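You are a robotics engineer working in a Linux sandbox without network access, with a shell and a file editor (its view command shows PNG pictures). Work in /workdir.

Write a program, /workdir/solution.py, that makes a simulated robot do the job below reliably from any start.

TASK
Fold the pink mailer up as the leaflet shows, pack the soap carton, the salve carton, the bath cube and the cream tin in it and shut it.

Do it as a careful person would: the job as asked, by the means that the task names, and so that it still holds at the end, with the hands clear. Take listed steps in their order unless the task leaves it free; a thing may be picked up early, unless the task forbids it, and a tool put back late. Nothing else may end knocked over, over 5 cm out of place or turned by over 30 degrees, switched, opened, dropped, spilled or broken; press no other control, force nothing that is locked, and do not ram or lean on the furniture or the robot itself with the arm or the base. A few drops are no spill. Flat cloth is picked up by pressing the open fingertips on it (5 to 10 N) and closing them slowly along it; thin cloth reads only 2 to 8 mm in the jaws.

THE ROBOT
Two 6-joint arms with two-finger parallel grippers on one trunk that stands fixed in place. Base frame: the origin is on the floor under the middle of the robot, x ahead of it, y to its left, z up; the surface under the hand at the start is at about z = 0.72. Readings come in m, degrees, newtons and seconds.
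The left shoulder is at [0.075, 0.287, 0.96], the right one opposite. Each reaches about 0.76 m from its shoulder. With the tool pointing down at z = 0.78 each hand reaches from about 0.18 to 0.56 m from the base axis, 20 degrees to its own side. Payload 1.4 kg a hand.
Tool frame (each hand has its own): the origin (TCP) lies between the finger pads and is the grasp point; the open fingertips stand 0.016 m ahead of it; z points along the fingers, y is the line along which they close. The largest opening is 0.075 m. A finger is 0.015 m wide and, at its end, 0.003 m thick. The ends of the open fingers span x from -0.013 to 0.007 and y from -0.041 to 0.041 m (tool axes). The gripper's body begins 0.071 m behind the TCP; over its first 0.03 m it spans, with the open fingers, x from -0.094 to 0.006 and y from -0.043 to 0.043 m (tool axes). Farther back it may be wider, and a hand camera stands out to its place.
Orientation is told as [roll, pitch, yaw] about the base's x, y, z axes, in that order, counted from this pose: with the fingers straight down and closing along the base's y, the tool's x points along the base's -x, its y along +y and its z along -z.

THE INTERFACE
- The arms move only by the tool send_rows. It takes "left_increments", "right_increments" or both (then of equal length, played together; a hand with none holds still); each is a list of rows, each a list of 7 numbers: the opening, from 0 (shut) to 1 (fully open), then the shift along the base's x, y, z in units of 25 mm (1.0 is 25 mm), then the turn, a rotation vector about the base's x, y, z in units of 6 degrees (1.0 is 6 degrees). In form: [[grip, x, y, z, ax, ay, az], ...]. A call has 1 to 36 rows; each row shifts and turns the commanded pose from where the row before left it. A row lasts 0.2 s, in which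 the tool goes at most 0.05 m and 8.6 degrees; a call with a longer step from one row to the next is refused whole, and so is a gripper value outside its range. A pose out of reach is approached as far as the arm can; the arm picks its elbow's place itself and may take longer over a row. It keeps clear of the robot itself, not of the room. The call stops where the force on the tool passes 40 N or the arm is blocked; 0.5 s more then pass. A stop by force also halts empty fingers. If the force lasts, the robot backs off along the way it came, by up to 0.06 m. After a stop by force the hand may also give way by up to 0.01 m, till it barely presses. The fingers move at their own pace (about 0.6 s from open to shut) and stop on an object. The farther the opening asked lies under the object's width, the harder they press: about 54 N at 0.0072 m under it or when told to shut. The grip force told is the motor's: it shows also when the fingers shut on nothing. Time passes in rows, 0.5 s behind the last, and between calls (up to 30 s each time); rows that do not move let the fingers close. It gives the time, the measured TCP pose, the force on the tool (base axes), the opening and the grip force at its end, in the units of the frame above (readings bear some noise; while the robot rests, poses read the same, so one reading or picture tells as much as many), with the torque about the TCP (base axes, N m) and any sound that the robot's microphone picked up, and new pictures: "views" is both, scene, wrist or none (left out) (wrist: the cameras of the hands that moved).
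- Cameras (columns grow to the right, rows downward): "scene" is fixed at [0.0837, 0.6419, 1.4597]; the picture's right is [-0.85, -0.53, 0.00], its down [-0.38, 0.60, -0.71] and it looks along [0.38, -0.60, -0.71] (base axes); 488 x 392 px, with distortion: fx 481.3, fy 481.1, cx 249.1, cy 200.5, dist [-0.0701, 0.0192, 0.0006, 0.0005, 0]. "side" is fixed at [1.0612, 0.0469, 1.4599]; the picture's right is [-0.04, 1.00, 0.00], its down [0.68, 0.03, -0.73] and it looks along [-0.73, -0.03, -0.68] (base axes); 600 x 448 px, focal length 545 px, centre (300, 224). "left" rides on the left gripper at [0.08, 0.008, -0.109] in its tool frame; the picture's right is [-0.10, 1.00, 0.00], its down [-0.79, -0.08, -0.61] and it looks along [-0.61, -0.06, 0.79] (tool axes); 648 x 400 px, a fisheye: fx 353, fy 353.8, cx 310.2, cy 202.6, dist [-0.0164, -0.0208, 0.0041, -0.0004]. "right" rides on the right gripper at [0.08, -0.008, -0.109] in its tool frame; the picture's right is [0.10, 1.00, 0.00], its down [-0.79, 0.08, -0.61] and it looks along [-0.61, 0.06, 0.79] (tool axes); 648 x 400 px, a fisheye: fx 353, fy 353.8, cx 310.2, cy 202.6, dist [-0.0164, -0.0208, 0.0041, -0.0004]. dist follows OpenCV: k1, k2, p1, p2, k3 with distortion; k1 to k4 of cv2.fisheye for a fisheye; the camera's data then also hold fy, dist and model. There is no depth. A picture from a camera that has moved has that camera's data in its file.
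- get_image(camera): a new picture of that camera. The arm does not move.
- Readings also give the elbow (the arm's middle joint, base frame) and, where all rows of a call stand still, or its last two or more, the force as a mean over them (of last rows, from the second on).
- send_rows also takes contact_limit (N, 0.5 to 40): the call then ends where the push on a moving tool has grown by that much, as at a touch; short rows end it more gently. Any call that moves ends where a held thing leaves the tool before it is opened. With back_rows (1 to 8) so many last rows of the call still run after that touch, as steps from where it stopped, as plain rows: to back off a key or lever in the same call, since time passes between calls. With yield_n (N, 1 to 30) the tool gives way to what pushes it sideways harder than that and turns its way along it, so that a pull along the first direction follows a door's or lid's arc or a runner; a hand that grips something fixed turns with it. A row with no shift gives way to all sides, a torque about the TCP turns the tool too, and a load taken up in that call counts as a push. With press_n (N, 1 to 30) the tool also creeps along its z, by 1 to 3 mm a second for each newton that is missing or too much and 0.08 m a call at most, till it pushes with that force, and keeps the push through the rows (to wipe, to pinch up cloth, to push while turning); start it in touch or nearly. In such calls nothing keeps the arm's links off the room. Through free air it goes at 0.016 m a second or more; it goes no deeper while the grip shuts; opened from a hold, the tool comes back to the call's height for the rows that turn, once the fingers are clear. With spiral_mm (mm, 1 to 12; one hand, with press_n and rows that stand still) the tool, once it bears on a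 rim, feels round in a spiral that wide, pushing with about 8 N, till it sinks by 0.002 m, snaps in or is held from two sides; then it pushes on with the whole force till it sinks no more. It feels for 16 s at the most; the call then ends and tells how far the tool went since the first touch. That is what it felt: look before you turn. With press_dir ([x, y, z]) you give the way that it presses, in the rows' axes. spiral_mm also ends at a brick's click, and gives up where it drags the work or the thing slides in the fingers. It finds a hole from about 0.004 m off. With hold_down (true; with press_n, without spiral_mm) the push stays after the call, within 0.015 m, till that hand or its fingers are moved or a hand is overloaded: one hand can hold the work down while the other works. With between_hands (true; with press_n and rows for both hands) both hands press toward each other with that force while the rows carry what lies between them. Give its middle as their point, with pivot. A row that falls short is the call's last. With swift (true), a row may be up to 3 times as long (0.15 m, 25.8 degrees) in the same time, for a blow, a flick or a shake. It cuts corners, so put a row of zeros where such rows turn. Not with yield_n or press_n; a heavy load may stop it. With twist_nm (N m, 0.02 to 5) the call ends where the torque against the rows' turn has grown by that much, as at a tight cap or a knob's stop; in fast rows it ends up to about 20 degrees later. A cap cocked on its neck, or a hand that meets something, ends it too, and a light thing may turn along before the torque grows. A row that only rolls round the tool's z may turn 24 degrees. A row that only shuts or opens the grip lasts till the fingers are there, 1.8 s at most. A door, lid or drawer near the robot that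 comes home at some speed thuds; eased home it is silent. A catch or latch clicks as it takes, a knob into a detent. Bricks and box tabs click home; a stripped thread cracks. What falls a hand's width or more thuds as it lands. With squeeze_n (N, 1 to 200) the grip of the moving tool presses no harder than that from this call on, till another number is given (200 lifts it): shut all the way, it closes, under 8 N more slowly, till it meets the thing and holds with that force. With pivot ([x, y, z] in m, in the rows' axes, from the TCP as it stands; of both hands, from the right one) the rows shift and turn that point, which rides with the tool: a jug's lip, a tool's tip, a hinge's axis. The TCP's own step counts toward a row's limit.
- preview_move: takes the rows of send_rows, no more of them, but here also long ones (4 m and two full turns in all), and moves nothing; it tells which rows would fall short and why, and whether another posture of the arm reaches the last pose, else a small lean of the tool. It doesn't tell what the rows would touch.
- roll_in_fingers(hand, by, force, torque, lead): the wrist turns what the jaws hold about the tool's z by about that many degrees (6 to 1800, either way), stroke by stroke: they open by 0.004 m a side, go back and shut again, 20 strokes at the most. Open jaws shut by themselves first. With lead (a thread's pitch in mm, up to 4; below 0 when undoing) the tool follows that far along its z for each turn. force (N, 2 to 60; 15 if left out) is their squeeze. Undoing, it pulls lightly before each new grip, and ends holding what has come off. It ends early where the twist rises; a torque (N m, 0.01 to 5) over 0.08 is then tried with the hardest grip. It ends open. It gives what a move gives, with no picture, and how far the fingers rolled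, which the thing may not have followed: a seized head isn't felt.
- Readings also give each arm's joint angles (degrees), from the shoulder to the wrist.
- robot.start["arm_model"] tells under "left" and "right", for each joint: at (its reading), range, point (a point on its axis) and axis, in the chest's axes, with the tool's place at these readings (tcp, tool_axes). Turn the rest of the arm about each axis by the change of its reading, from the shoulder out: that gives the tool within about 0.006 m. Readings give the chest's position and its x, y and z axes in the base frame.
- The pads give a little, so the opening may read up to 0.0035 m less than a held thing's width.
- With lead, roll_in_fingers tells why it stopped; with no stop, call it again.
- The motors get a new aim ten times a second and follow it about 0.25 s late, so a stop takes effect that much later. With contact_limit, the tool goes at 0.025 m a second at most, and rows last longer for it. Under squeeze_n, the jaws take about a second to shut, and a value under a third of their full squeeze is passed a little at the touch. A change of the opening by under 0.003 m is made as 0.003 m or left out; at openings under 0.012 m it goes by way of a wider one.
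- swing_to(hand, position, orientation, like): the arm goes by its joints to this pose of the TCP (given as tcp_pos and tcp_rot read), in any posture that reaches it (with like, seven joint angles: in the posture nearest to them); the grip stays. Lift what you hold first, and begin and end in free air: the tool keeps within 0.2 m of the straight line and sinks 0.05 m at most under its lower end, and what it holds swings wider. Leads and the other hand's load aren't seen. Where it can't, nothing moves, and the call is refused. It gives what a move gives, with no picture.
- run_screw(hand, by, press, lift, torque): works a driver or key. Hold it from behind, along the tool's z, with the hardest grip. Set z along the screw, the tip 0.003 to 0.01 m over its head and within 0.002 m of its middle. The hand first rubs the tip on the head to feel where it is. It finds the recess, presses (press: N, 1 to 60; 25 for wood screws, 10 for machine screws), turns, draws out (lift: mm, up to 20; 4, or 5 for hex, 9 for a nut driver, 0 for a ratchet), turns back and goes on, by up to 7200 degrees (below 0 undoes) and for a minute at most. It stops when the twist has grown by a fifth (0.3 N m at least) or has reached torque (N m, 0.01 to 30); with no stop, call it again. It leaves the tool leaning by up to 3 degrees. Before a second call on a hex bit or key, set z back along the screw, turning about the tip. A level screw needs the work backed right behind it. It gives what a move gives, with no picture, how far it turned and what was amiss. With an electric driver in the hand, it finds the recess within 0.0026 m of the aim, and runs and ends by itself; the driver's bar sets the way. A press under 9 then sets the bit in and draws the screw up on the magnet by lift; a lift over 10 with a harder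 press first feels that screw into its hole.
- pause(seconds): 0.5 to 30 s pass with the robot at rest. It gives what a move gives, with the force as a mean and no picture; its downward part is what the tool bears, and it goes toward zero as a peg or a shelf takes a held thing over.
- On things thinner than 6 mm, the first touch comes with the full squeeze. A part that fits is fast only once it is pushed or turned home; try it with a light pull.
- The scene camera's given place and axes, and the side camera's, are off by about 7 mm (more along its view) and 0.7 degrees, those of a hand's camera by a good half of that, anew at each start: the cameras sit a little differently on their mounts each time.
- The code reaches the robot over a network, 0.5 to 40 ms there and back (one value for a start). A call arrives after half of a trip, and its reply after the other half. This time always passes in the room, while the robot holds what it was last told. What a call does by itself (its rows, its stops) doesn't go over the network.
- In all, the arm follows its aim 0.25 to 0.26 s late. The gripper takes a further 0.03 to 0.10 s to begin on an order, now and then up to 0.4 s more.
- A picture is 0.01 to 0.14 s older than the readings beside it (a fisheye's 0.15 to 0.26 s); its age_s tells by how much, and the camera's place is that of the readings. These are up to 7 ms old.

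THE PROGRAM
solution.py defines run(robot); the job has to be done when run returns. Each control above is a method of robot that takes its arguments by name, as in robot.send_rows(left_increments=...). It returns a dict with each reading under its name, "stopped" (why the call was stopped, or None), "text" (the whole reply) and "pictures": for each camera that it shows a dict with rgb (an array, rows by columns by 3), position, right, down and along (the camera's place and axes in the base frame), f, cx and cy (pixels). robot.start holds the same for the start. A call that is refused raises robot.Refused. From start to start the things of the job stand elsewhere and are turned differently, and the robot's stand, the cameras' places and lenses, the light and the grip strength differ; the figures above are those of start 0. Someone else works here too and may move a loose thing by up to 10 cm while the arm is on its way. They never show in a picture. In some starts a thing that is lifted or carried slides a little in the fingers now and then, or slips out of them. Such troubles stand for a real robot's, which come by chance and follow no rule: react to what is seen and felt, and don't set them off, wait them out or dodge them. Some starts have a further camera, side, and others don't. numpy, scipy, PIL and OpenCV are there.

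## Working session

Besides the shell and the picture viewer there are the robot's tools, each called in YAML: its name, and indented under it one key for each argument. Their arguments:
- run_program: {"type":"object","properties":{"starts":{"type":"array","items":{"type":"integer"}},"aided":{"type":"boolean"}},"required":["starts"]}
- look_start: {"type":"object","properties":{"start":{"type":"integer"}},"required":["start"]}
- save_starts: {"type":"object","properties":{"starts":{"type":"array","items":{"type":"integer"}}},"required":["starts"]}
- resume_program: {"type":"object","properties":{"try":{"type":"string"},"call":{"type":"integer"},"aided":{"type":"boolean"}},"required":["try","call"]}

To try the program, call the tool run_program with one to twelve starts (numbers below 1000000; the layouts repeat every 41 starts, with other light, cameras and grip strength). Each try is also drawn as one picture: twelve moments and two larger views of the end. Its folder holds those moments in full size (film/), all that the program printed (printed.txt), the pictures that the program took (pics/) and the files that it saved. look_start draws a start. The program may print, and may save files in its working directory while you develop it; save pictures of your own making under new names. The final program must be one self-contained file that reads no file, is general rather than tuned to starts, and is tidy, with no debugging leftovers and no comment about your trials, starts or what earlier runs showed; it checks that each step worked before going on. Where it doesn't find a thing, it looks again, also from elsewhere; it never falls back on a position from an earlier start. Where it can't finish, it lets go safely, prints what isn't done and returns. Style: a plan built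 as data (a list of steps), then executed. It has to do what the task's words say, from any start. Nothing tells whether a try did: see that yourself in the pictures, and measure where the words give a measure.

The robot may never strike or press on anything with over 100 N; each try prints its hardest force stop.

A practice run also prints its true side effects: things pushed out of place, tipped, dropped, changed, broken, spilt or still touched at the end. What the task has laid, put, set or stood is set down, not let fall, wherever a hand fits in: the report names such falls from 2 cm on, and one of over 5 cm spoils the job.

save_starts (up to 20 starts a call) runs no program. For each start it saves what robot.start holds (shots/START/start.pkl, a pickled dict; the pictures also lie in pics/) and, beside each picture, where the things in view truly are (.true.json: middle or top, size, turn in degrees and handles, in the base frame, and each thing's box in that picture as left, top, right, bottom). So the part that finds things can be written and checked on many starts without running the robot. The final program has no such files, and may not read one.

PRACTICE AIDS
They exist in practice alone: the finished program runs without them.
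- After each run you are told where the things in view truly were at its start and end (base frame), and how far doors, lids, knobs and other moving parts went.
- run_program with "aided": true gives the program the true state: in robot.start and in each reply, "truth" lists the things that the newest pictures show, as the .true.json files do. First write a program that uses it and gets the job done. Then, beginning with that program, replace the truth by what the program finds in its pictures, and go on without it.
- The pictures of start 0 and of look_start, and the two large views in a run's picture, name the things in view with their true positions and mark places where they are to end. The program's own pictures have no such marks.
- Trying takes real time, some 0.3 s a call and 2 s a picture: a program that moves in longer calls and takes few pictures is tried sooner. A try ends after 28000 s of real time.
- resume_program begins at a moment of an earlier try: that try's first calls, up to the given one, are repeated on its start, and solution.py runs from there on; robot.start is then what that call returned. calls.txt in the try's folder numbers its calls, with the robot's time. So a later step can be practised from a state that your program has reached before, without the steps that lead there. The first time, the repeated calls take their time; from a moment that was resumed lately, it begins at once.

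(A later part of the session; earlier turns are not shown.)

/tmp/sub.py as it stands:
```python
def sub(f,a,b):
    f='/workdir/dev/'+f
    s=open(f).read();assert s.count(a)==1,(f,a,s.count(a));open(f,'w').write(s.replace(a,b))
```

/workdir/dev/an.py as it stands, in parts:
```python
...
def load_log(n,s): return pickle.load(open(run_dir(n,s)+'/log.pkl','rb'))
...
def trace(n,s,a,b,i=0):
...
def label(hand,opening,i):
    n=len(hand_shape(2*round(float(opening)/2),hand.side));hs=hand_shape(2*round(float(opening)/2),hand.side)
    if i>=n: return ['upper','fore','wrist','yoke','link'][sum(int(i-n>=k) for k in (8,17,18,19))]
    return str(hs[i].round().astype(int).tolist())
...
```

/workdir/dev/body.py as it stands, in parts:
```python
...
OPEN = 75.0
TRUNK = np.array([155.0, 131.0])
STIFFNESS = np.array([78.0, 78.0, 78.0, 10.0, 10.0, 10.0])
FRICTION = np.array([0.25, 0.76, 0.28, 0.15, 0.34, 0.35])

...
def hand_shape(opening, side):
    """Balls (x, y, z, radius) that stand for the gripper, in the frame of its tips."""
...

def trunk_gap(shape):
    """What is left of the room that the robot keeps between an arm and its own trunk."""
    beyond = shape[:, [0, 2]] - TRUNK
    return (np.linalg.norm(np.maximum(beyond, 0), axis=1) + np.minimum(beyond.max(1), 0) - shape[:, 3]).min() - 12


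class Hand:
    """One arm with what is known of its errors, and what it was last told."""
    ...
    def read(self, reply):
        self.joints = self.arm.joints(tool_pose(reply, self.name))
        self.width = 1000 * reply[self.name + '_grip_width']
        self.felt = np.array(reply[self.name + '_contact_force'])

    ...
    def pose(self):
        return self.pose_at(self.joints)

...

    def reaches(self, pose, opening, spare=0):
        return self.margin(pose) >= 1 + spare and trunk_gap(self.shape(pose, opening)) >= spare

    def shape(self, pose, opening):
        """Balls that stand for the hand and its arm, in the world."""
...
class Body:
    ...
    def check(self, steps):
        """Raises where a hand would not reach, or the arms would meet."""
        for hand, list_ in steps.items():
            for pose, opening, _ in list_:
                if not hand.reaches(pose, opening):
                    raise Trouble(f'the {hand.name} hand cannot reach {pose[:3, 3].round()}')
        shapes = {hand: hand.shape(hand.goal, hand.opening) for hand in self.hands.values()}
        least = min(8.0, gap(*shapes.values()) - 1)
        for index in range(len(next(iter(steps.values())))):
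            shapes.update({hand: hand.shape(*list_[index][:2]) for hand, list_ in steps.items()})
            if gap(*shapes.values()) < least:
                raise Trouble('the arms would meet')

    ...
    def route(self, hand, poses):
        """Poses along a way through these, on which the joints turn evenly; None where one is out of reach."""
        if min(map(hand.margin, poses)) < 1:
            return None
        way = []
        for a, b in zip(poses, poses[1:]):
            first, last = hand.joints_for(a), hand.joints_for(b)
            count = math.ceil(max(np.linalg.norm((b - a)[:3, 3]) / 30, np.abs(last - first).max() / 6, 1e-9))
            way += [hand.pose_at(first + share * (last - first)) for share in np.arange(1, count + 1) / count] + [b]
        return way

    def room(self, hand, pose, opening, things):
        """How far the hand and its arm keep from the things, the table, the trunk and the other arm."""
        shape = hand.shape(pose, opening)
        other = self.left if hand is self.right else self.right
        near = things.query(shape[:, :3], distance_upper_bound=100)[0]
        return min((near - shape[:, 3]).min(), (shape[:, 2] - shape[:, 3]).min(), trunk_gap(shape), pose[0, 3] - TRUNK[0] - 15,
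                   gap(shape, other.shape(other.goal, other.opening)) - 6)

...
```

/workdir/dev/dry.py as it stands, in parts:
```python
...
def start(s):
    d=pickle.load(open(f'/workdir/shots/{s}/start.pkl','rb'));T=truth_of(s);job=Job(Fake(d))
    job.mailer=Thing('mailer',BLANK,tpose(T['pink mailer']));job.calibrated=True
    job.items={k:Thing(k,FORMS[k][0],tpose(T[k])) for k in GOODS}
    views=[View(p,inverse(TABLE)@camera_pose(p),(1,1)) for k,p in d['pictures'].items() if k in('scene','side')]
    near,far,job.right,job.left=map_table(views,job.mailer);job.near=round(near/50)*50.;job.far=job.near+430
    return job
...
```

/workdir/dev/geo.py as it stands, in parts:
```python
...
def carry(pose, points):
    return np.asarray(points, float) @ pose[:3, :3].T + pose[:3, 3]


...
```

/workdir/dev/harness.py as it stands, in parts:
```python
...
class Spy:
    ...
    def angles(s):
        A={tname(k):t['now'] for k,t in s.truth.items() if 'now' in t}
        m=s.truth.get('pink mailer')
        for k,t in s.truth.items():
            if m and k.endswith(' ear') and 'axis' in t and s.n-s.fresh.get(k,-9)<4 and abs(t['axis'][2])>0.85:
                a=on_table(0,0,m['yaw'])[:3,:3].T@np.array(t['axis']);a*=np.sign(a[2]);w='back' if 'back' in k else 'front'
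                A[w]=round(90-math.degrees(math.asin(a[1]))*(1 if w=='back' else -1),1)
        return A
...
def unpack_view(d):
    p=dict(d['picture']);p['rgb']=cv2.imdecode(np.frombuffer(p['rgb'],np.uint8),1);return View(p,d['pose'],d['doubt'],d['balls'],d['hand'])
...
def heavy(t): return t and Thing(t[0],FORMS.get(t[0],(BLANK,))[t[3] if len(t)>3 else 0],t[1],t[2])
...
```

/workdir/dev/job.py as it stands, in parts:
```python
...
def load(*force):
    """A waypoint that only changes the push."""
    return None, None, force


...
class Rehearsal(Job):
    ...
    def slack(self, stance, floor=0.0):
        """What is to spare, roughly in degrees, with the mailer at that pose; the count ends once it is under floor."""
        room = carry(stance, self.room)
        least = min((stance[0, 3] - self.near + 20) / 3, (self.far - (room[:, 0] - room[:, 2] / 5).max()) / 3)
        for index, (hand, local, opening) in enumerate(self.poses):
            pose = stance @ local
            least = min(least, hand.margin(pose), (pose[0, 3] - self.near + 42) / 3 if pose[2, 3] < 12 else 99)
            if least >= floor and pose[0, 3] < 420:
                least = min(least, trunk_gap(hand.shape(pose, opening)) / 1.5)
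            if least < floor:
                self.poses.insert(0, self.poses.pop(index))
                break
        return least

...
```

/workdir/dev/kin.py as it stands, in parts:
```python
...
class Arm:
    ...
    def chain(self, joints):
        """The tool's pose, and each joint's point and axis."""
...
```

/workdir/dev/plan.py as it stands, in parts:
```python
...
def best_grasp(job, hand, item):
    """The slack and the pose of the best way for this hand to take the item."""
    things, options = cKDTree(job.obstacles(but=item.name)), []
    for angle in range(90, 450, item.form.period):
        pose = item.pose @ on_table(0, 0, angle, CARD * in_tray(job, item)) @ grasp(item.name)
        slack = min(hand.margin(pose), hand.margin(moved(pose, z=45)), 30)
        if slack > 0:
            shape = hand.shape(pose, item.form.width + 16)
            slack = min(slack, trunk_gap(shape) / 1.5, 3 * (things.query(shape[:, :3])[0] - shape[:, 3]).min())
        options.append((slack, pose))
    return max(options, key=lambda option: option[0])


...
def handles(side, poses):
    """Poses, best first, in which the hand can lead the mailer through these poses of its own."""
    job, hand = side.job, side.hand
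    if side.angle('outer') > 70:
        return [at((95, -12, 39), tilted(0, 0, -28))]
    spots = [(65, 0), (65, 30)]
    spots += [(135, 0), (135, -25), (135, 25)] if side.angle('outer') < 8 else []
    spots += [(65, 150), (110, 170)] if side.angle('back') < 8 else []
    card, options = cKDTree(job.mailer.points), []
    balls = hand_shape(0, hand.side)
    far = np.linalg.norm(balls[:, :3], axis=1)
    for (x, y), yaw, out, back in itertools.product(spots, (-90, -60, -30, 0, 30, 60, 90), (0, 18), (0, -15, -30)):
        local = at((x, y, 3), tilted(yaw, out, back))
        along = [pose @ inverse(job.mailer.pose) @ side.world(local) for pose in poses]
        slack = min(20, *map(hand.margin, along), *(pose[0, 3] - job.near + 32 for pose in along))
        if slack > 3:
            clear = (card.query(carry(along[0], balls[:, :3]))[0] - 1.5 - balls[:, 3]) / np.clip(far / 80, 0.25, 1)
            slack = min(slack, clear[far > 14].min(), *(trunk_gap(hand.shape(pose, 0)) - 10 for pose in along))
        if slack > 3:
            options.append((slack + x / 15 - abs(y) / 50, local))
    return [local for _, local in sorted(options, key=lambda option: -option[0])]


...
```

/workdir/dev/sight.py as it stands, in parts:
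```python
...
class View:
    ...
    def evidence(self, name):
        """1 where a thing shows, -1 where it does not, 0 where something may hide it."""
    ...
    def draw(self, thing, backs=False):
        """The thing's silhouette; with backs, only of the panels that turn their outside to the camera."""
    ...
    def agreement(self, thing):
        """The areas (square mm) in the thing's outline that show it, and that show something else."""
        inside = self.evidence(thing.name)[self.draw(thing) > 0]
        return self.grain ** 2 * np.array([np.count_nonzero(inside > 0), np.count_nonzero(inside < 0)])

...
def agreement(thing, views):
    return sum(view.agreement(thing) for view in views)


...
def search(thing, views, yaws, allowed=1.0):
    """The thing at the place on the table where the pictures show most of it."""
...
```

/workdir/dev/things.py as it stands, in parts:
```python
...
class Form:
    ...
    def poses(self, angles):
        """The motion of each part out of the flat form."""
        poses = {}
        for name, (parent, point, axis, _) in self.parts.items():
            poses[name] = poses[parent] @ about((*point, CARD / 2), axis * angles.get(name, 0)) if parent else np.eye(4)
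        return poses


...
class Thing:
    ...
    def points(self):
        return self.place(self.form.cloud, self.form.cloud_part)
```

```bash
cd /workdir/dev; cat kin.py; cat > /tmp/t.py <<'E'
from an import *
for s in (26,28,29,16):
    L=load_log(123,s)
    d=pickle.load(open(f'/workdir/shots/{s}/start.pkl','rb'))
    for e in L:
        for k in e:
            if 'out of reach' in k and e['n']<84:
                name=k.split()[0];h=Hand(name,d);h.read(e);sh=h.shape(h.pose,h.width);b=sh[:,[0,2]]-TRUNK
                g=np.linalg.norm(np.maximum(b,0),axis=1)+np.minimum(b.max(1),0)-sh[:,3]-12;i=g.argmin()
                go=e['goal'][name][0]
                print(s,e['n'],name,e['where'],str(e[k])[:7],len(e['args'][name+'_increments']),'pos',h.pose[:3,3],'goal',go[:3,3],'gap %.0f'%g[i],label(h,h.width,i),sh[i],'goalgap %.0f'%trunk_gap(h.shape(go,h.width)),h.joints,e['chest position'] if 'chest position' in e else '')
E
python3 - < /tmp/t.py | cut -c1-420
```

```text
from geo import *

# ---------------------------------------------------------------- the arms


class Arm:
    """Kinematics of one arm, from the model that the robot gives."""

    def __init__(self, model, chest):
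        moving = [i for i, (low, high) in enumerate(model['range']) if high > low]
        self.moving = moving
        self.limits = np.array(model['range'], float)[moving]
        self.axes = unit(np.array(model['axis'], float)[moving])
        self.points = 1000 * (np.array(model['point'], float)[moving] + chest)
        self.home = np.array(model['at'], float)[moving]
        u, _, vt = np.linalg.svd(np.array(model['tool_axes'], float).T)
        self.tool = frame(u @ vt, 1000 * (np.array(model['tcp'], float) + chest))
        base, shoulder, elbow, wrist, yoke, flange = self.points
        centre = flange + self.axes[5] * ((yoke - flange) @ self.axes[5])
        self.centre = carry(inverse(self.tool), centre)
        self.lengths = [np.linalg.norm(b - a) for a, b in ((shoulder, elbow), (elbow, wrist), (wrist, centre))]
        self.offset = np.linalg.norm((shoulder - base)[:2])
        self.zero = np.zeros(6)
        self.zero = self.home - self.joints(self.tool)

    def chain(self, joints):
        """The tool's pose, and each joint's point and axis."""
        motion, points, axes = np.eye(4), [], []
        for point, axis, angle in zip(self.points, self.axes, joints - self.home):
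            points.append(carry(motion, point))
            axes.append(motion[:3, :3] @ axis)
            motion = motion @ about(point, axis * angle)
        return motion @ self.tool, np.array(points), np.array(axes)

    def joints(self, pose):
        """Joint angles for a tool pose; None where the arm is too short."""
        upper, fore, link = self.lengths
        centre = carry(pose, self.centre) - [*self.points[0, :2], self.points[1, 2]]
        heading = math.atan2(centre[1], centre[0])
        out = np.array([math.cos(heading), math.sin(heading), 0.0])
        across = np.array([-out[1], out[0], 0.0])
        along = pose[:3, 2]
        pitch = math.atan2(along @ out, along[2]) % (2 * math.pi)
        r = centre @ out - self.offset - link * math.sin(pitch)
        h = centre[2] - link * math.cos(pitch)
        cosine = (r * r + h * h - upper ** 2 - fore ** 2) / (2 * upper * fore)
        if abs(cosine) > 1:
            return None
        bend = math.acos(cosine)
        lift = math.atan2(r, h) - math.atan2(fore * math.sin(bend), upper + fore * math.cos(bend))
        hinge = out * math.cos(pitch) - Z * math.sin(pitch)
        side = self.axes[0, 2]
        angles = [side * heading, lift, bend, pitch - lift - bend, -side * math.asin(along @ across),
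                  side * math.atan2(-pose[:3, 1] @ hinge, pose[:3, 0] @ hinge)]
        return np.degrees(angles) + self.zero

    def margin(self, joints):
        """How many degrees the joints keep from their limits, or steps of 2 mm the arm from its full length."""
        if joints is None:
            return -90.0
        spare = sum(self.lengths[:2]) * (1 - math.cos(math.radians(joints[2] - self.zero[2]) / 2))
        return min(*(joints - self.limits[:, 0]), *(self.limits[:, 1] - joints), spare / 2)


def tool_pose(reading, hand):
    rotation = Rotation.from_euler('xyz', reading[hand + '_tcp_rot'], degrees=True).as_matrix()
    return frame(rotation @ DOWN, 1000 * np.array(reading[hand + '_tcp_pos']))
26 31 left prepare:378 row 9 ( 11 pos [211.8 297.4 172.5] goal [207.4 297.5 170. ] gap 52 [6, -2, 0, 0] [207. 300. 169.   0.] goalgap 47 [-25.4 -36.6 147.7  61.5  55.5 -78.6] [-0.0002, -0.0001, 0.9601]
26 61 left prepare:378 row 7 ( 9 pos [208.5 299.2 168.1] goal [206.2 297.8 170. ] gap 47 [6, -2, 0, 0] [203.6 301.8 164.8   0. ] goalgap 46 [-25.5 -36.2 148.2  61.3  56.4 -78.6] [-0.0002, -0.0001, 0.9601]
28 59 right take_stance:311/drag:264 row 2 ( 23 pos [ 215.7 -190.4  129.9] goal [298.1 -34.9  31. ] gap 34 [9, 14, -43, 0] [ 187.6 -205.5  162.9    0. ] goalgap 61 [ 24.  -35.6 158.4  29.2  73.8 -19.7] [-0.0001, 0.0, 0.96]
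28 62 right carry_out:368 row 1 ( 10 pos [ 215.7 -190.3  129.5] goal [ 193.4 -222.5  203. ] gap 34 [8, 10, -35, 0] [ 193.3 -203.8  156.1    0. ] goalgap 61 [ 24.  -34.6 157.9  29.4  73.8 -19.3] [-0.0001, 0.0, 0.96]
28 63 right carry_out:368 row 1 ( 9 pos [ 215.7 -190.3  129.6] goal [ 216.5 -187.6  205.8] gap 34 [8, 10, -35, 0] [ 193.3 -203.8  156.2    0. ] goalgap 61 [ 24.  -34.6 157.8  29.4  73.8 -19.3] [-0.0001, 0.0, 0.96]
28 64 right carry_out:368 row 1 ( 5 pos [ 215.8 -190.2  129.6] goal [ 205.7 -203.9  159.8] gap 34 [8, 10, -35, 0] [ 193.4 -203.7  156.2    0. ] goalgap 40 [ 24.  -34.5 157.8  29.4  73.8 -19.3] [-0.0001, 0.0, 0.96]
28 65 right carry_out:368 row 1 ( 4 pos [ 215.8 -190.2  129.6] goal [ 216.6 -187.4  165.4] gap 34 [8, 10, -35, 0] [ 193.4 -203.7  156.1    0. ] goalgap 52 [ 24.1 -34.6 157.9  29.4  73.9 -19.2] [-0.0001, 0.0, 0.96]
28 70 left carry_out:370 row 18  20 pos [211.5 201.  180.6] goal [212.1 201.1 170. ] gap 57 [6, -2, 0, 0] [206.4 203.2 177.3   0. ] goalgap 51 [ 20.3 -45.5 150.7  44.6  71.2 -25.7] [-0.0001, 0.0, 0.96]
28 72 right take_stance:311/drag:264 row 1 ( 21 pos [ 216.4 -189.7  130.2] goal [298.1 -34.9  31. ] gap 35 [8, 10, -35, 0] [ 194.  -203.2  156.7    0. ] goalgap 61 [ 24.2 -34.5 157.7  29.4  73.9 -19.3] [-0.0001, 0.0, 0.96]
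28 75 right carry_out:368 row 1 ( 10 pos [ 216.5 -189.7  130.3] goal [ 194.6 -221.4  203.7] gap 35 [8, 10, -35, 0] [ 194.1 -203.2  156.8    0. ] goalgap 61 [ 24.1 -34.5 157.7  29.4  73.9 -19.3] [-0.0001, 0.0, 0.96]
28 76 right carry_out:368 row 1 ( 9 pos [ 216.6 -189.7  130.3] goal [ 217.2 -186.8  206.1] gap 35 [8, 10, -35, 0] [ 194.2 -203.2  156.8    0. ] goalgap 61 [ 24.1 -34.5 157.7  29.4  73.9 -19.3] [-0.0001, 0.0, 0.96]
28 77 right carry_out:368 row 1 ( 5 pos [ 216.6 -189.7  130.4] goal [ 206.6 -203.   160.3] gap 35 [8, 10, -35, 0] [ 194.2 -203.2  156.9    0. ] goalgap 41 [ 24.1 -34.5 157.6  29.4  73.9 -19.3] [-0.0001, 0.0, 0.96]
28 78 right carry_out:368 row 1 ( 4 pos [ 216.6 -189.6  130.4] goal [ 217.4 -186.8  166.3] gap 35 [8, 10, -35, 0] [ 194.2 -203.1  156.9    0. ] goalgap 54 [ 24.2 -34.5 157.6  29.4  73.9 -19.3] [-0.0001, 0.0, 0.96]
29 28 left prepare:378 row 10  12 pos [215.9 132.3 176.6] goal [207.7 136.5 170. ] gap 58 [6, -2, 0, 0] [211.1 135.  173.1   0. ] goalgap 48 [ 44.9 -35.2 149.3  30.5  85.   -9.3] [0.0001, 0.0001, 0.9599]
29 31 left prepare:382 row 1 ( 10 pos [216.1 132.1 177.8] goal [189.8 167.5 247.5] gap 59 [6, -2, 0, 0] [211.3 134.7 174.2   0. ] goalgap 61 [ 44.9 -35.8 149.5  30.3  85.   -9.2] [0.0001, 0.0001, 0.9599]
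16 83 left carry_out:359/take_stance:312 row 11  17 pos [226.  161.5 159.1] goal [192.9 184.6 170. ] gap 58 [6, -2, 0, 0] [219.7 160.9 157.6   0. ] goalgap 37 [ 30.2 -23.2 144.   37.   81.4  11.9] [0.0002, -0.0002, 0.9601]
```

```bash
cd /workdir/dev; cat > /tmp/t.py <<'E'
from an import *
import re
bad=[];good=[]
def feat(h):
    sh=h.shape(h.pose,h.width);n=len(hand_shape(2*round(h.width/2),h.side));hs=sh[:n]
    tool,pts,ax=h.arm.chain(h.joints);pts=carry(h.base,pts)
    base=np.c_[np.linspace(pts[0]-Z*0,pts[1],4),np.zeros(4)]
    up=np.c_[np.linspace(pts[1],pts[2],12),np.zeros(12)]
    d=cdist(hs[:,:3],base[:,:3])-hs[:,3:];i,j=np.unravel_index(d.argmin(),d.shape)
    d2=cdist(hs[:,:3],up[:,:3])-hs[:,3:];i2,j2=np.unravel_index(d2.argmin(),d2.shape)
    rel=(hs[i,:3]-pts[0])*[1,h.side,1]
    return d.min(),d2.min(),label(h,h.width,i),j,label(h,h.width,i2),j2,rel,pts[0],pts[1]
for d in sorted(glob.glob('/workdir/runs/12[23]_start*')):
    n,s=map(int,re.findall(r'(\d+)_start(\d+)',d)[0])
    L=load_log(n,s);st=pickle.load(open(f'/workdir/shots/{s}/start.pkl','rb'));Hs={k:Hand(k,st) for k in HANDS}
    for e in L:
        if e['call']!='send_rows': continue
        for name,h in Hs.items():
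            if name+'_increments' not in e['args']: continue
            if e[name+'_tcp_pos'][0]>0.30: continue
            h.read(e);b=any('out of reach' in k and k.startswith(name) for k in e)
            (bad if b else good).append((feat(h),s,e['n'],name,h.joints,h.pose[:3,3]))
seen=set()
for f,s,n,name,j,p in bad:
    if (s,name) in seen: continue
    seen.add((s,name));print('BAD',s,n,name,'%.0f %.0f'%f[:2],*f[2:7],j,p)
print(bad[0][0][7:])
for f,s,n,name,j,p in sorted(good,key=lambda g:g[0][0])[:16]: print('ok',s,n,name,'%.0f %.0f'%f[:2],*f[2:7],j,p)
E
python3 - < /tmp/t.py | cut -c1-300
```

```text
BAD 10 81 left 48 48 [86, 8, -138, 19] 3 [86, 8, -138, 19] 0 [67.9 51.2 29.3] [ 19.6 -18.  148.2  30.1  78.4  11. ] [241.2 188.  128.7]
BAD 16 83 left 49 49 [86, 8, -138, 19] 3 [86, 8, -138, 19] 0 [57.4 62.7 55.1] [ 30.2 -23.2 144.   37.   81.4  11.9] [226.  161.5 159.1]
BAD 26 31 left 64 64 [6, -43, -102, 0] 3 [6, -43, -102, 0] 0 [ 79.4 -24.6  52.5] [-25.4 -36.6 147.7  61.5  55.5 -78.6] [211.8 297.4 172.5]
BAD 28 59 right 46 48 [86, -8, -138, 19] 2 [86, -8, -138, 19] 0 [70.3 -9.2  2. ] [ 24.  -35.6 158.4  29.2  73.8 -19.7] [ 215.7 -190.4  129.9]
BAD 28 70 left 38 38 [86, 8, -138, 19] 3 [86, 8, -138, 19] 0 [ 66.6 -24.5  44.9] [ 20.3 -45.5 150.7  44.6  71.2 -25.7] [211.5 201.  180.6]
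BAD 29 28 left 48 48 [86, 8, -138, 19] 3 [86, 8, -138, 19] 0 [75.8 40.3 39.6] [ 44.9 -35.2 149.3  30.5  85.   -9.3] [215.9 132.3 176.6]
(array([ 60. , 300.1, 199.2]), array([ 78.9, 293.4, 240.1]))
ok 28 93 right 44 47 [86, -8, -138, 19] 2 [86, -8, -138, 19] 0 [ 66.4 -12.2   1.4] [ 25.6 -37.7 159.4  30.2  75.3 -20.3] [ 210.1 -193.1  127.8]
ok 28 92 right 44 47 [86, -8, -138, 19] 2 [86, -8, -138, 19] 0 [ 66.4 -12.2   1.3] [ 25.6 -37.7 159.5  30.1  75.3 -20.3] [ 210.1 -193.1  127.7]
ok 28 60 right 46 48 [86, -8, -138, 19] 2 [86, -8, -138, 19] 0 [70.4 -8.4  3.1] [ 24.  -34.6 157.9  29.4  73.8 -19.4] [ 215.6 -190.4  129.4]
ok 28 61 right 46 48 [86, -8, -138, 19] 2 [86, -8, -138, 19] 0 [70.5 -8.3  3.2] [ 24.  -34.6 157.9  29.4  73.8 -19.3] [ 215.7 -190.3  129.5]
ok 28 73 right 46 48 [86, -8, -138, 19] 2 [86, -8, -138, 19] 0 [71.3 -7.8  3.8] [ 24.1 -34.5 157.7  29.4  73.9 -19.3] [ 216.5 -189.7  130.3]
ok 28 74 right 46 48 [86, -8, -138, 19] 2 [86, -8, -138, 19] 0 [71.3 -7.8  3.8] [ 24.1 -34.5 157.7  29.4  73.9 -19.3] [ 216.5 -189.7  130.3]
ok 29 29 left 48 48 [86, 8, -138, 19] 3 [86, 8, -138, 19] 0 [75.4 40.2 39.5] [ 44.9 -35.8 149.5  30.3  85.   -9.2] [216.1 132.1 177.8]
ok 29 30 left 48 48 [86, 8, -138, 19] 3 [86, 8, -138, 19] 0 [75.4 40.2 39.5] [ 44.9 -35.8 149.5  30.3  85.   -9.2] [216.1 132.1 177.8]
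ok 10 82 left 48 48 [86, 8, -138, 19] 3 [86, 8, -138, 19] 0 [67.5 50.8 29.4] [ 19.5 -18.1 148.2  30.2  78.5  11. ] [240.7 188.7 128.5]
ok 10 83 left 48 48 [86, 8, -138, 19] 3 [86, 8, -138, 19] 0 [67.5 50.8 29.4] [ 19.5 -18.1 148.2  30.2  78.5  11. ] [240.7 188.7 128.5]
ok 28 4 right 48 48 [86, -8, -138, 19] 3 [86, -8, -138, 19] 0 [ 78.3 -21.5  35.6] [ 22.8 -43.7 152.4  40.   72.3 -27.3] [ 218.3 -194.3  172.2]
ok 16 85 left 49 49 [86, 8, -138, 19] 3 [86, 8, -138, 19] 0 [57.3 62.7 55. ] [ 30.2 -23.2 144.   37.   81.4  11.9] [225.9 161.5 159. ]
ok 16 84 left 49 49 [86, 8, -138, 19] 3 [86, 8, -138, 19] 0 [57.4 62.7 55. ] [ 30.2 -23.2 144.   37.   81.4  11.9] [226.  161.5 159. ]
ok 28 85 right 51 54 [86, -8, -138, 19] 2 [86, -8, -138, 19] 0 [ 72.2 -17.   -0.7] [ 25.4 -40.7 160.4  29.6  75.1 -23.7] [ 214.7 -193.6  131.5]
ok 28 103 right 52 55 [86, -8, -138, 19] 2 [86, -8, -138, 19] 0 [ 74.  -18.1   0.6] [ 24.5 -40.9 160.   30.   74.4 -24.6] [ 216.3 -194.1  133.9]
ok 28 54 right 60 63 [86, -8, -138, 19] 2 [86, -8, -138, 19] 0 [ 79.1 -21.1  -5.6] [ 22.9 -40.8 161.1  28.3  72.2 -27.4] [ 218.7 -193.5  131.3]
```

```bash
cd /workdir/dev; cat > /tmp/t.py <<'E'
exec(open('/tmp/sub.py').read())
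sub('body.py','''    def reaches(self, pose, opening, spare=0):
        return self.margin(pose) >= 1 + spare and trunk_gap(self.shape(pose, opening)) >= spare
''','''    def spare(self, pose, opening):
        """How far the arm keeps from its limits (degrees) and from the robot's body (mm), whichever is less."""
        margin = self.margin(pose) - 1
        return margin if margin < -10 else min(margin, self.body_gap(self.shape(pose, opening)))

    def reaches(self, pose, opening, spare=0):
        return self.spare(pose, opening) >= spare

    def body_gap(self, shape):
        """What is left of the room that the robot keeps between the arm and its trunk, and the hand and its shoulder."""
        beyond, hand = shape[:, [0, 2]] - TRUNK, shape[:-ARM_BALLS]
        trunk = np.linalg.norm(np.maximum(beyond, 0), axis=1) + np.minimum(beyond.max(1), 0) - shape[:, 3]
        shoulder = cdist(carry(self.base, self.arm.points[:2]), hand[:, :3]) - hand[:, 3]
        return min(trunk.min() - 12, shoulder.min() - 70)
''')
sub('body.py','''def trunk_gap(shape):
    """What is left of the room that the robot keeps between an arm and its own trunk."""
    beyond = shape[:, [0, 2]] - TRUNK
    return (np.linalg.norm(np.maximum(beyond, 0), axis=1) + np.minimum(beyond.max(1), 0) - shape[:, 3]).min() - 12


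''','')
sub('body.py','''TRUNK = np.array([155.0, 131.0])
''','''TRUNK = np.array([155.0, 131.0])
ARM_BALLS = 21
''')
sub('body.py','''            for pose, opening, _ in list_:
                if not hand.reaches(pose, opening):''','''            least = min(0, hand.spare(hand.goal, hand.opening) - 0.5)
            for pose, opening, _ in list_:
                if not hand.reaches(pose, opening, least):''')
sub('body.py','''        if min(map(hand.margin, poses)) < 1:''','''        if min(map(hand.margin, poses[1:])) < 1:''')
sub('body.py','''(shape[:, 2] - shape[:, 3]).min(), trunk_gap(shape), pose''','''(shape[:, 2] - shape[:, 3]).min(), hand.body_gap(shape), pose''')
sub('job.py','''trunk_gap(hand.shape(pose, opening)) / 1.5''','''hand.body_gap(hand.shape(pose, opening)) / 1.5''')
sub('plan.py','''trunk_gap(shape) / 1.5''','''hand.body_gap(shape) / 1.5''')
sub('plan.py','''*(trunk_gap(hand.shape(pose, 0)) - 10 for''','''*(hand.body_gap(hand.shape(pose, 0)) - 10 for''')
E
python3 - < /tmp/t.py; grep -n trunk_gap *.py | grep -v "^lab\|^old\|^maps\|^rig"; cd ../runs; sed -n '/^\[8\]/,$p' 123_start16/out.txt | cut -c1-230; echo; sed -n '/^\[8\]/,/^\[10\]/p' 123_start19/out.txt | cut -c1-230
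```

```text
off.py:22:        out.append(f"{n[0]} m{m:.0f} z{(s[:,2]-s[:,3])[40:].min():.0f} bar{trunk_gap(s):.0f} "+' '.join(f'{p}:{g:.0f}' for p,g in panel_gaps(b,ang).items() if g<near))
off.py:34:    o={'card':((t.query(b[k])[0]-1.5-s[k,3])/scale).min(),'table':((s[k,2]-s[k,3])/scale).min(),'trunk':trunk_gap(s)+8,'joint':m+4}
off.py:62:                s=R.shape(T,2);m=min(m,(s[:,2]-s[:,3])[40:].min(),trunk_gap(s))
[8] call 371 t 821 real 1565: pack the soap carton (left)
  374 find soap 1v [-355.  -46. -155.]f0 ERR[0.  1.7 0.1] z10
  381 look l at [410. -22. -93.] moved [-0.2  1.2 -0.2] ERR [ 0.  -0.4  0.2]
  388 tray soap [884.  45.] at [-43.   1.  90.] z13
  393 look lr at [410. -23. -93.] moved [ 0.7 -1.3  0.2] ERR [ 0.7 -1.7  0.4]
[9] call 393 t 862 real 1646: pack the salve carton (right)
  396 find salv 1v [388. -52. 156.]f0 ERR[-1.8  1.1 -0.4] z10
  403 look r at [409. -22. -93.] moved [-1.1  1.2 -0.3] ERR [-0.4 -0.5  0.1]
  410 tray salv [769.  66.] at [ -2.   1. -89.] z13
  416 look lr at [410. -22. -93.] moved [0.9 0.  0.3] ERR [ 0.5 -0.5  0.3]
[10] call 416 t 906 real 1737: pack the bath cube (left)
  419 find bath 1v [-373.   26.  104.]f0 ERR[-0.8  3.   0.1] z11
  426 look l at [410. -20. -93.] moved [-0.1  1.4  0.1] ERR [0.4 0.9 0.5]
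  433 tray bath [1497.    0.] at [37. 24. -0.] z14
  439 look lr at [410. -22. -93.] moved [-0.1 -1.8 -0.2] ERR [ 0.3 -0.9  0.3]
pack the bath cube: the mailer is not seen well
  442 look lr at [410. -22. -93.] moved [ 0.2 -0.3  0. ] ERR [ 0.5 -1.1  0.3]
  445 look lr at [410. -22. -93.] moved [-0.  -0.   0.1] ERR [ 0.5 -1.1  0.4]
pack the bath cube: the mailer is not seen well
  448 look lr at [410. -22. -93.] moved [ 0.   0.3 -0.1] ERR [ 0.5 -0.8  0.3]
  451 look lr at [410. -22. -93.] moved [ 0.1 -0.1  0. ] ERR [ 0.6 -1.   0.3]
pack the bath cube: the mailer is not seen well
  454 look lr at [410. -22. -93.] moved [-0.1 -0.1 -0. ] ERR [ 0.5 -1.1  0.3]
STOPPED could not pack the bath cube
end [10] call 454 t 954 real 1868 cpu 118 pics 175

[8] call 456 t 956 real 1824: pack the soap carton (left)
  459 find soap 1v [-416.  -81.  161.]f0 ERR[ 0.1  0.6 -0.9] z10
  466 look l at [417. -20. -90.] moved [-0.1 -0.8  0.4] ERR [-0.5 -0.8 -0.5]
  473 tray soap [  29. 1888.] at [-128.    5.  -91.] z10
  477 tray soap [  36. 1938.] at [-128.    5.  -91.] z10
  481 tray soap [ 311. 1758.] at [-128.    5.  -91.] z10
  488 find soap 5v [-11.  43.  89.]f0 ERR[-1.6 -2.5 -0.8] z10
  493 look lr at [ 454. -136.  -91.] moved [  37.1 -115.6   -0.6] ERR [-3.2 -0.6 -1.1]
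[9] call 493 t 1053 real 1985: pack the salve carton (right)
  493 set_aside cream tin
  497 find crea 1v [197.  65.  91.]f0 ERR[-2.8 -2.5  5.6] z9
  509 find salv 1v [ 250. -114.  159.]f0 ERR[-5.8 -1.5 -0.5] z10
  516 look r at [ 455. -136.  -90.] moved [1.1 0.  0.2] ERR [-2.1 -0.6 -0.8]
  523 tray salv [1076.   36.] at [ -3.   3. -90.] z13
  528 look lr at [ 455. -136.  -91.] moved [ 0.3 -0.  -0.7] ERR [-1.8 -0.6 -1.5]
[10] call 528 t 1121 real 2107: pack the bath cube (left)
```

```bash
cd /workdir/dev; cat > /tmp/t.py <<'E'
from an import *
trace(123,19,459,473,8)
L=load_log(123,19)
for e in L:
    if 459<=e['n']<=473: print(e['n'],e['t'] if 't' in e else '',e['call'],e.get('left_contact_force'),e.get('heard'),e.get('stopped'))
for k in (466,):
    D=pickle.load(open(f'/workdir/runs/123_start19/looks/{k:04d}.pkl','rb'));print(D['truth']['pink mailer']['centre'])
for k in (473,477,481):
    D=pickle.load(open(f'/workdir/runs/123_start19/looks/tray{k:04d}.pkl','rb'));print(D['truth']['pink mailer']['centre'],D['truth']['soap carton']['centre'])
E
python3 - < /tmp/t.py; ls ../runs/123_start19 ../runs/123_start19/film; grep -n "46[5-9]\|47[0-3]" ../runs/123_start19/calls.txt | cut -c1-160 | head -12
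```

```text
460 pick_up:54 l [412.7 -85.5  26. ] off [ 0.1 -3.  -2.5] w 58.4
461 pick_up:56 l [412.4 -83.6   8.1] off [-0.2 -1.1 -0.4] w 58.4
462 pick_up:57 l [412.8 -83.4   7.4] off [ 0.2 -1.  -0.9] w 41.8
463 carry_low:86 l [174.2 -14.7  21.1] off [-0.8 -2.7  0.6] w 42.0
464 pack:192 l [174.7 -14.   81.4] off [-0.3 -2.   0.2] w 41.6
467 pack:194 l [24.4 18.7 71.6] off [-18.6  18.7  30.4] w 41.8
468 put_down:92 l [13.1 30.5 56.8] off [-29.9  30.5  45.6] w 45.4
469 put_down:94 l [10.7 31.6 56.7] off [-32.3  31.6  45.3] w 46.2
470 put_down:95 l [20.9 29.3 58.6] off [-22.1  29.3  22.4] w 46.2
471 pack:199 l [ 57.  -24.6  63.1] off [ 14.  -12.6 -18.1] w 46.2
472 pack:200 l [ 44.1 -54.1  97.6] off [ 1.1 -2.1 -2.4] w 75.0
459  get_image None None None
460 965.2 send_rows [-0.1, 0.3, 2.2] None None
461 966.5 send_rows [-0.1, -0.3, 1.4] None None
462 969.3 send_rows [-0.6, 0.0, 0.9] None None
463 974.5 send_rows [0.1, 1.3, 0.9] None None
464 976.5 send_rows [0.2, -0.1, -2.2] None None
465  get_image None None None
466  get_image None None None
467 981.6 send_rows [-0.8, 1.0, 8.3] None None
468 983.6 send_rows [-4.0, 3.1, 21.0] None None
469 985.2 send_rows [-2.7, 1.6, 15.7] None None
470 986.4 send_rows [3.1, -0.4, 7.4] None None
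471 987.8 send_rows [-0.1, 0.1, -1.7] None None
472 993.4 send_rows [-3.0, 2.0, 0.6] None None
473  get_image None None None
[0.425, -0.021, 0.722]
[0.464, -0.137, 0.721] [0.469, -0.009, 0.73]
[0.464, -0.137, 0.721] [0.469, -0.009, 0.73]
[0.464, -0.137, 0.721] [0.469, -0.009, 0.73]
../runs/123_start19:
calls.txt
film
film.png
log.pkl
looks
out.txt
pics
printed.txt
solution.py
state_00.pkl
state_01.pkl
state_02.pkl
state_03.pkl
state_04.pkl
state_05.pkl
state_06.pkl
state_07.pkl
state_08.pkl
state_09.pkl
state_10.pkl
state_11.pkl
state_12.pkl
state_13.pkl

../runs/123_start19/film:
00_0s.png
01_163s.png
02_403s.png
03_595s.png
04_782s.png
05_927s.png
06_1053s.png
07_1147s.png
08_1208s.png
09_1250s.png
10_1307s.png
11_1376s.png
219:219 471.2 s send_rows
465:465 976.5 s get_image
466:466 976.6 s get_image
467:467 981.6 s send_rows
468:468 983.6 s send_rows
469:469 985.2 s send_rows
470:470 986.4 s send_rows
471:471 987.8 s send_rows
472:472 993.4 s send_rows
473:473 993.5 s get_image
```

```bash
cd /workdir/runs; grep -l "has moved" */out.txt | tr '\n' ' '; echo; cat > /tmp/t.py <<'E'
import glob,re
for f in sorted(glob.glob('/workdir/runs/1[0-2]*/out.txt')):
    step='';L=open(f).read().splitlines()
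    for i,l in enumerate(L):
        if l.startswith('['): step=l.split(':')[0].split()[0]
        m=re.search(r'look \w+ at .*? moved \[([^\]]*)\]',l)
        if m:
            v=[float(x) for x in m[1].split()]
            if (v[0]**2+v[1]**2)**.5>32: print(f.split('/')[3],step,l[:110])
E
python3 /tmp/t.py | tail -30
```

```text
116_start24/out.txt 117_start9/out.txt 122_start30/out.txt 
102_start13 [6]   472 look lr at [383. -72. -97.] moved [-43.2 -46.6  -3.6] ERR [ 1.  -1.   0.4] Router 40(41) Rinner 13(74) |
117_start13 [6]   521 look lr at [ 316. -121.  -58.] moved [-108.1 -101.7   32.9] ERR [-24.  110.3  13. ] tilt 34 Router -5(19
117_start24 [6]   498 look lr at [ 276.  -57. -104.] moved [-152.9  -33.5  -18.7] ERR [-41.9 129.   -9.7] tilt 9 Router 39(90)
119_start13 [12]   849 look lr at [ 355. -155. -125.] moved [ -68.2 -131.1  -35. ] ERR [-27.9 288.7   2.8] tilt 90 lid 100(12) 
119_start13 [12]   855 look lr at [ 240. -250.  -85.] moved [-115.  -95.   40.] ERR [-142.9  193.7   42.8] tilt 90 lid 100(12)
119_start21 [12]   806 look lr at [ 374. -126.  -94.] moved [ -41.4 -106.    -2.8] ERR [ 4.5  6.9 -3.3] tilt 26 lid -1(1) | Lwi
119_start21 [12]   812 look lr at [ 287. -263. -106.] moved [ -86.7 -137.4  -12.2] ERR [-13.8 -42.8  -1.6] tilt 26 lid -2(-1)
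119_start30 [6]   375 look lr at [417. -89. -96.] moved [ -8.8 -70.2  -3.3] ERR [-0.8  1.1 -0.4] Router 90(90) | RFear 90~88 R
119_start30 [12]   896 look lr at [466. -53. -92.] moved [ 39.7 -30.9   0.6] ERR [-0.3  1.6 -0.6]
119_start37 [12]   827 look lr at [473. -43. -89.] moved [ 53.2 -14.9   3.4] ERR [-1.4 -0.2 -0.2] | lid 92~87 tuck 88~88
119_start37 [12]   832 look lr at [466. -16. -93.] moved [41.  12.6 -1.2] ERR [-0.9 -0.9 -0.5]
119_start9 [6]   357 look lr at [ 291. -112.  -64.] moved [-124.3  -92.3   29.9] ERR [-98.   73.8  18. ] tilt 29 Router 26(89
122_start4 [12]   621 look lr at [455. -76. -86.] moved [ 30.2 -79.3   4.3] ERR [10.4 -5.3 -7.8] tilt 32 lid 16(33) | tuck -31
122_start4 [12]   627 look lr at [ 445. -169.  -87.] moved [-10.  -93.1  -1.5] ERR [ -8.6 -28.4   5.7] tilt 35 lid 3(34)
122_start4 [12]   693 look lr at [ 432. -199.  -98.] moved [-12.3 -29.7 -10.2] ERR [ 0.  -1.1 -0.5] lid 42(43) | tuck -24~88
122_start6 [12]   562 look lr at [469. -55. -86.] moved [ 52.9 -21.2   6.9] ERR [ 0.2  2.  -0.4] | lid 65~49 tuck 56~88
122_start7 [11]   497 look r at [ 375.  -29. -121.] moved [-45.1   8.6 -27.1] ERR [ 0.2 -1.3 -0.3]
122_start7 [11]   538 look lr at [ 420.  101. -123.] moved [ 45.1 130.1  -2.4] ERR [-1.7 -0.8  0.3]
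123_start17 [12]   719 look r at [440. -34. -86.] moved [34.8  6.7  7.6] ERR [-10.5  -1.4  -0.5] lid 37(65) | Lwing 103~100 tuc
123_start19 [8]   493 look lr at [ 454. -136.  -91.] moved [  37.1 -115.6   -0.6] ERR [-3.2 -0.6 -1.1]
```

```bash
cd /workdir/dev; cat > /tmp/t.py <<'E'
from an import *
D=pickle.load(open('/workdir/runs/123_start16/looks/0439.pkl','rb'))
V=[unpack_view(v) for v in D['views']];m=heavy(D['after']);out=[]
print({k:round(v) for k,v in m.angles.items()})
for v in V:
    print(v.agreement(m));img=v.picture['rgb'].copy();ev=v.evidence('mailer');d=v.draw(m)>0
    img[d&(ev<0)]=(0,0,255);out.append(cv2.resize(img,(600,400)))
cv2.imwrite('/tmp/o.png',cv2.cvtColor(np.hstack(out),cv2.COLOR_RGB2BGR))
E
python3 - < /tmp/t.py
```

```text
{'front': 90, 'back': 90, 'lid': 0, 'tuck': 0, 'right front ear': 80, 'right back ear': 87, 'right outer': 89, 'right top': 90, 'right inner': 90, 'right wing': 1, 'left front ear': 88, 'left back ear': 88, 'left outer': 86, 'left top': 90, 'left inner': 90, 'left wing': -5}
[8655.3  670.1]
[8547.3  861.7]
[13414.2  6310.5]
```

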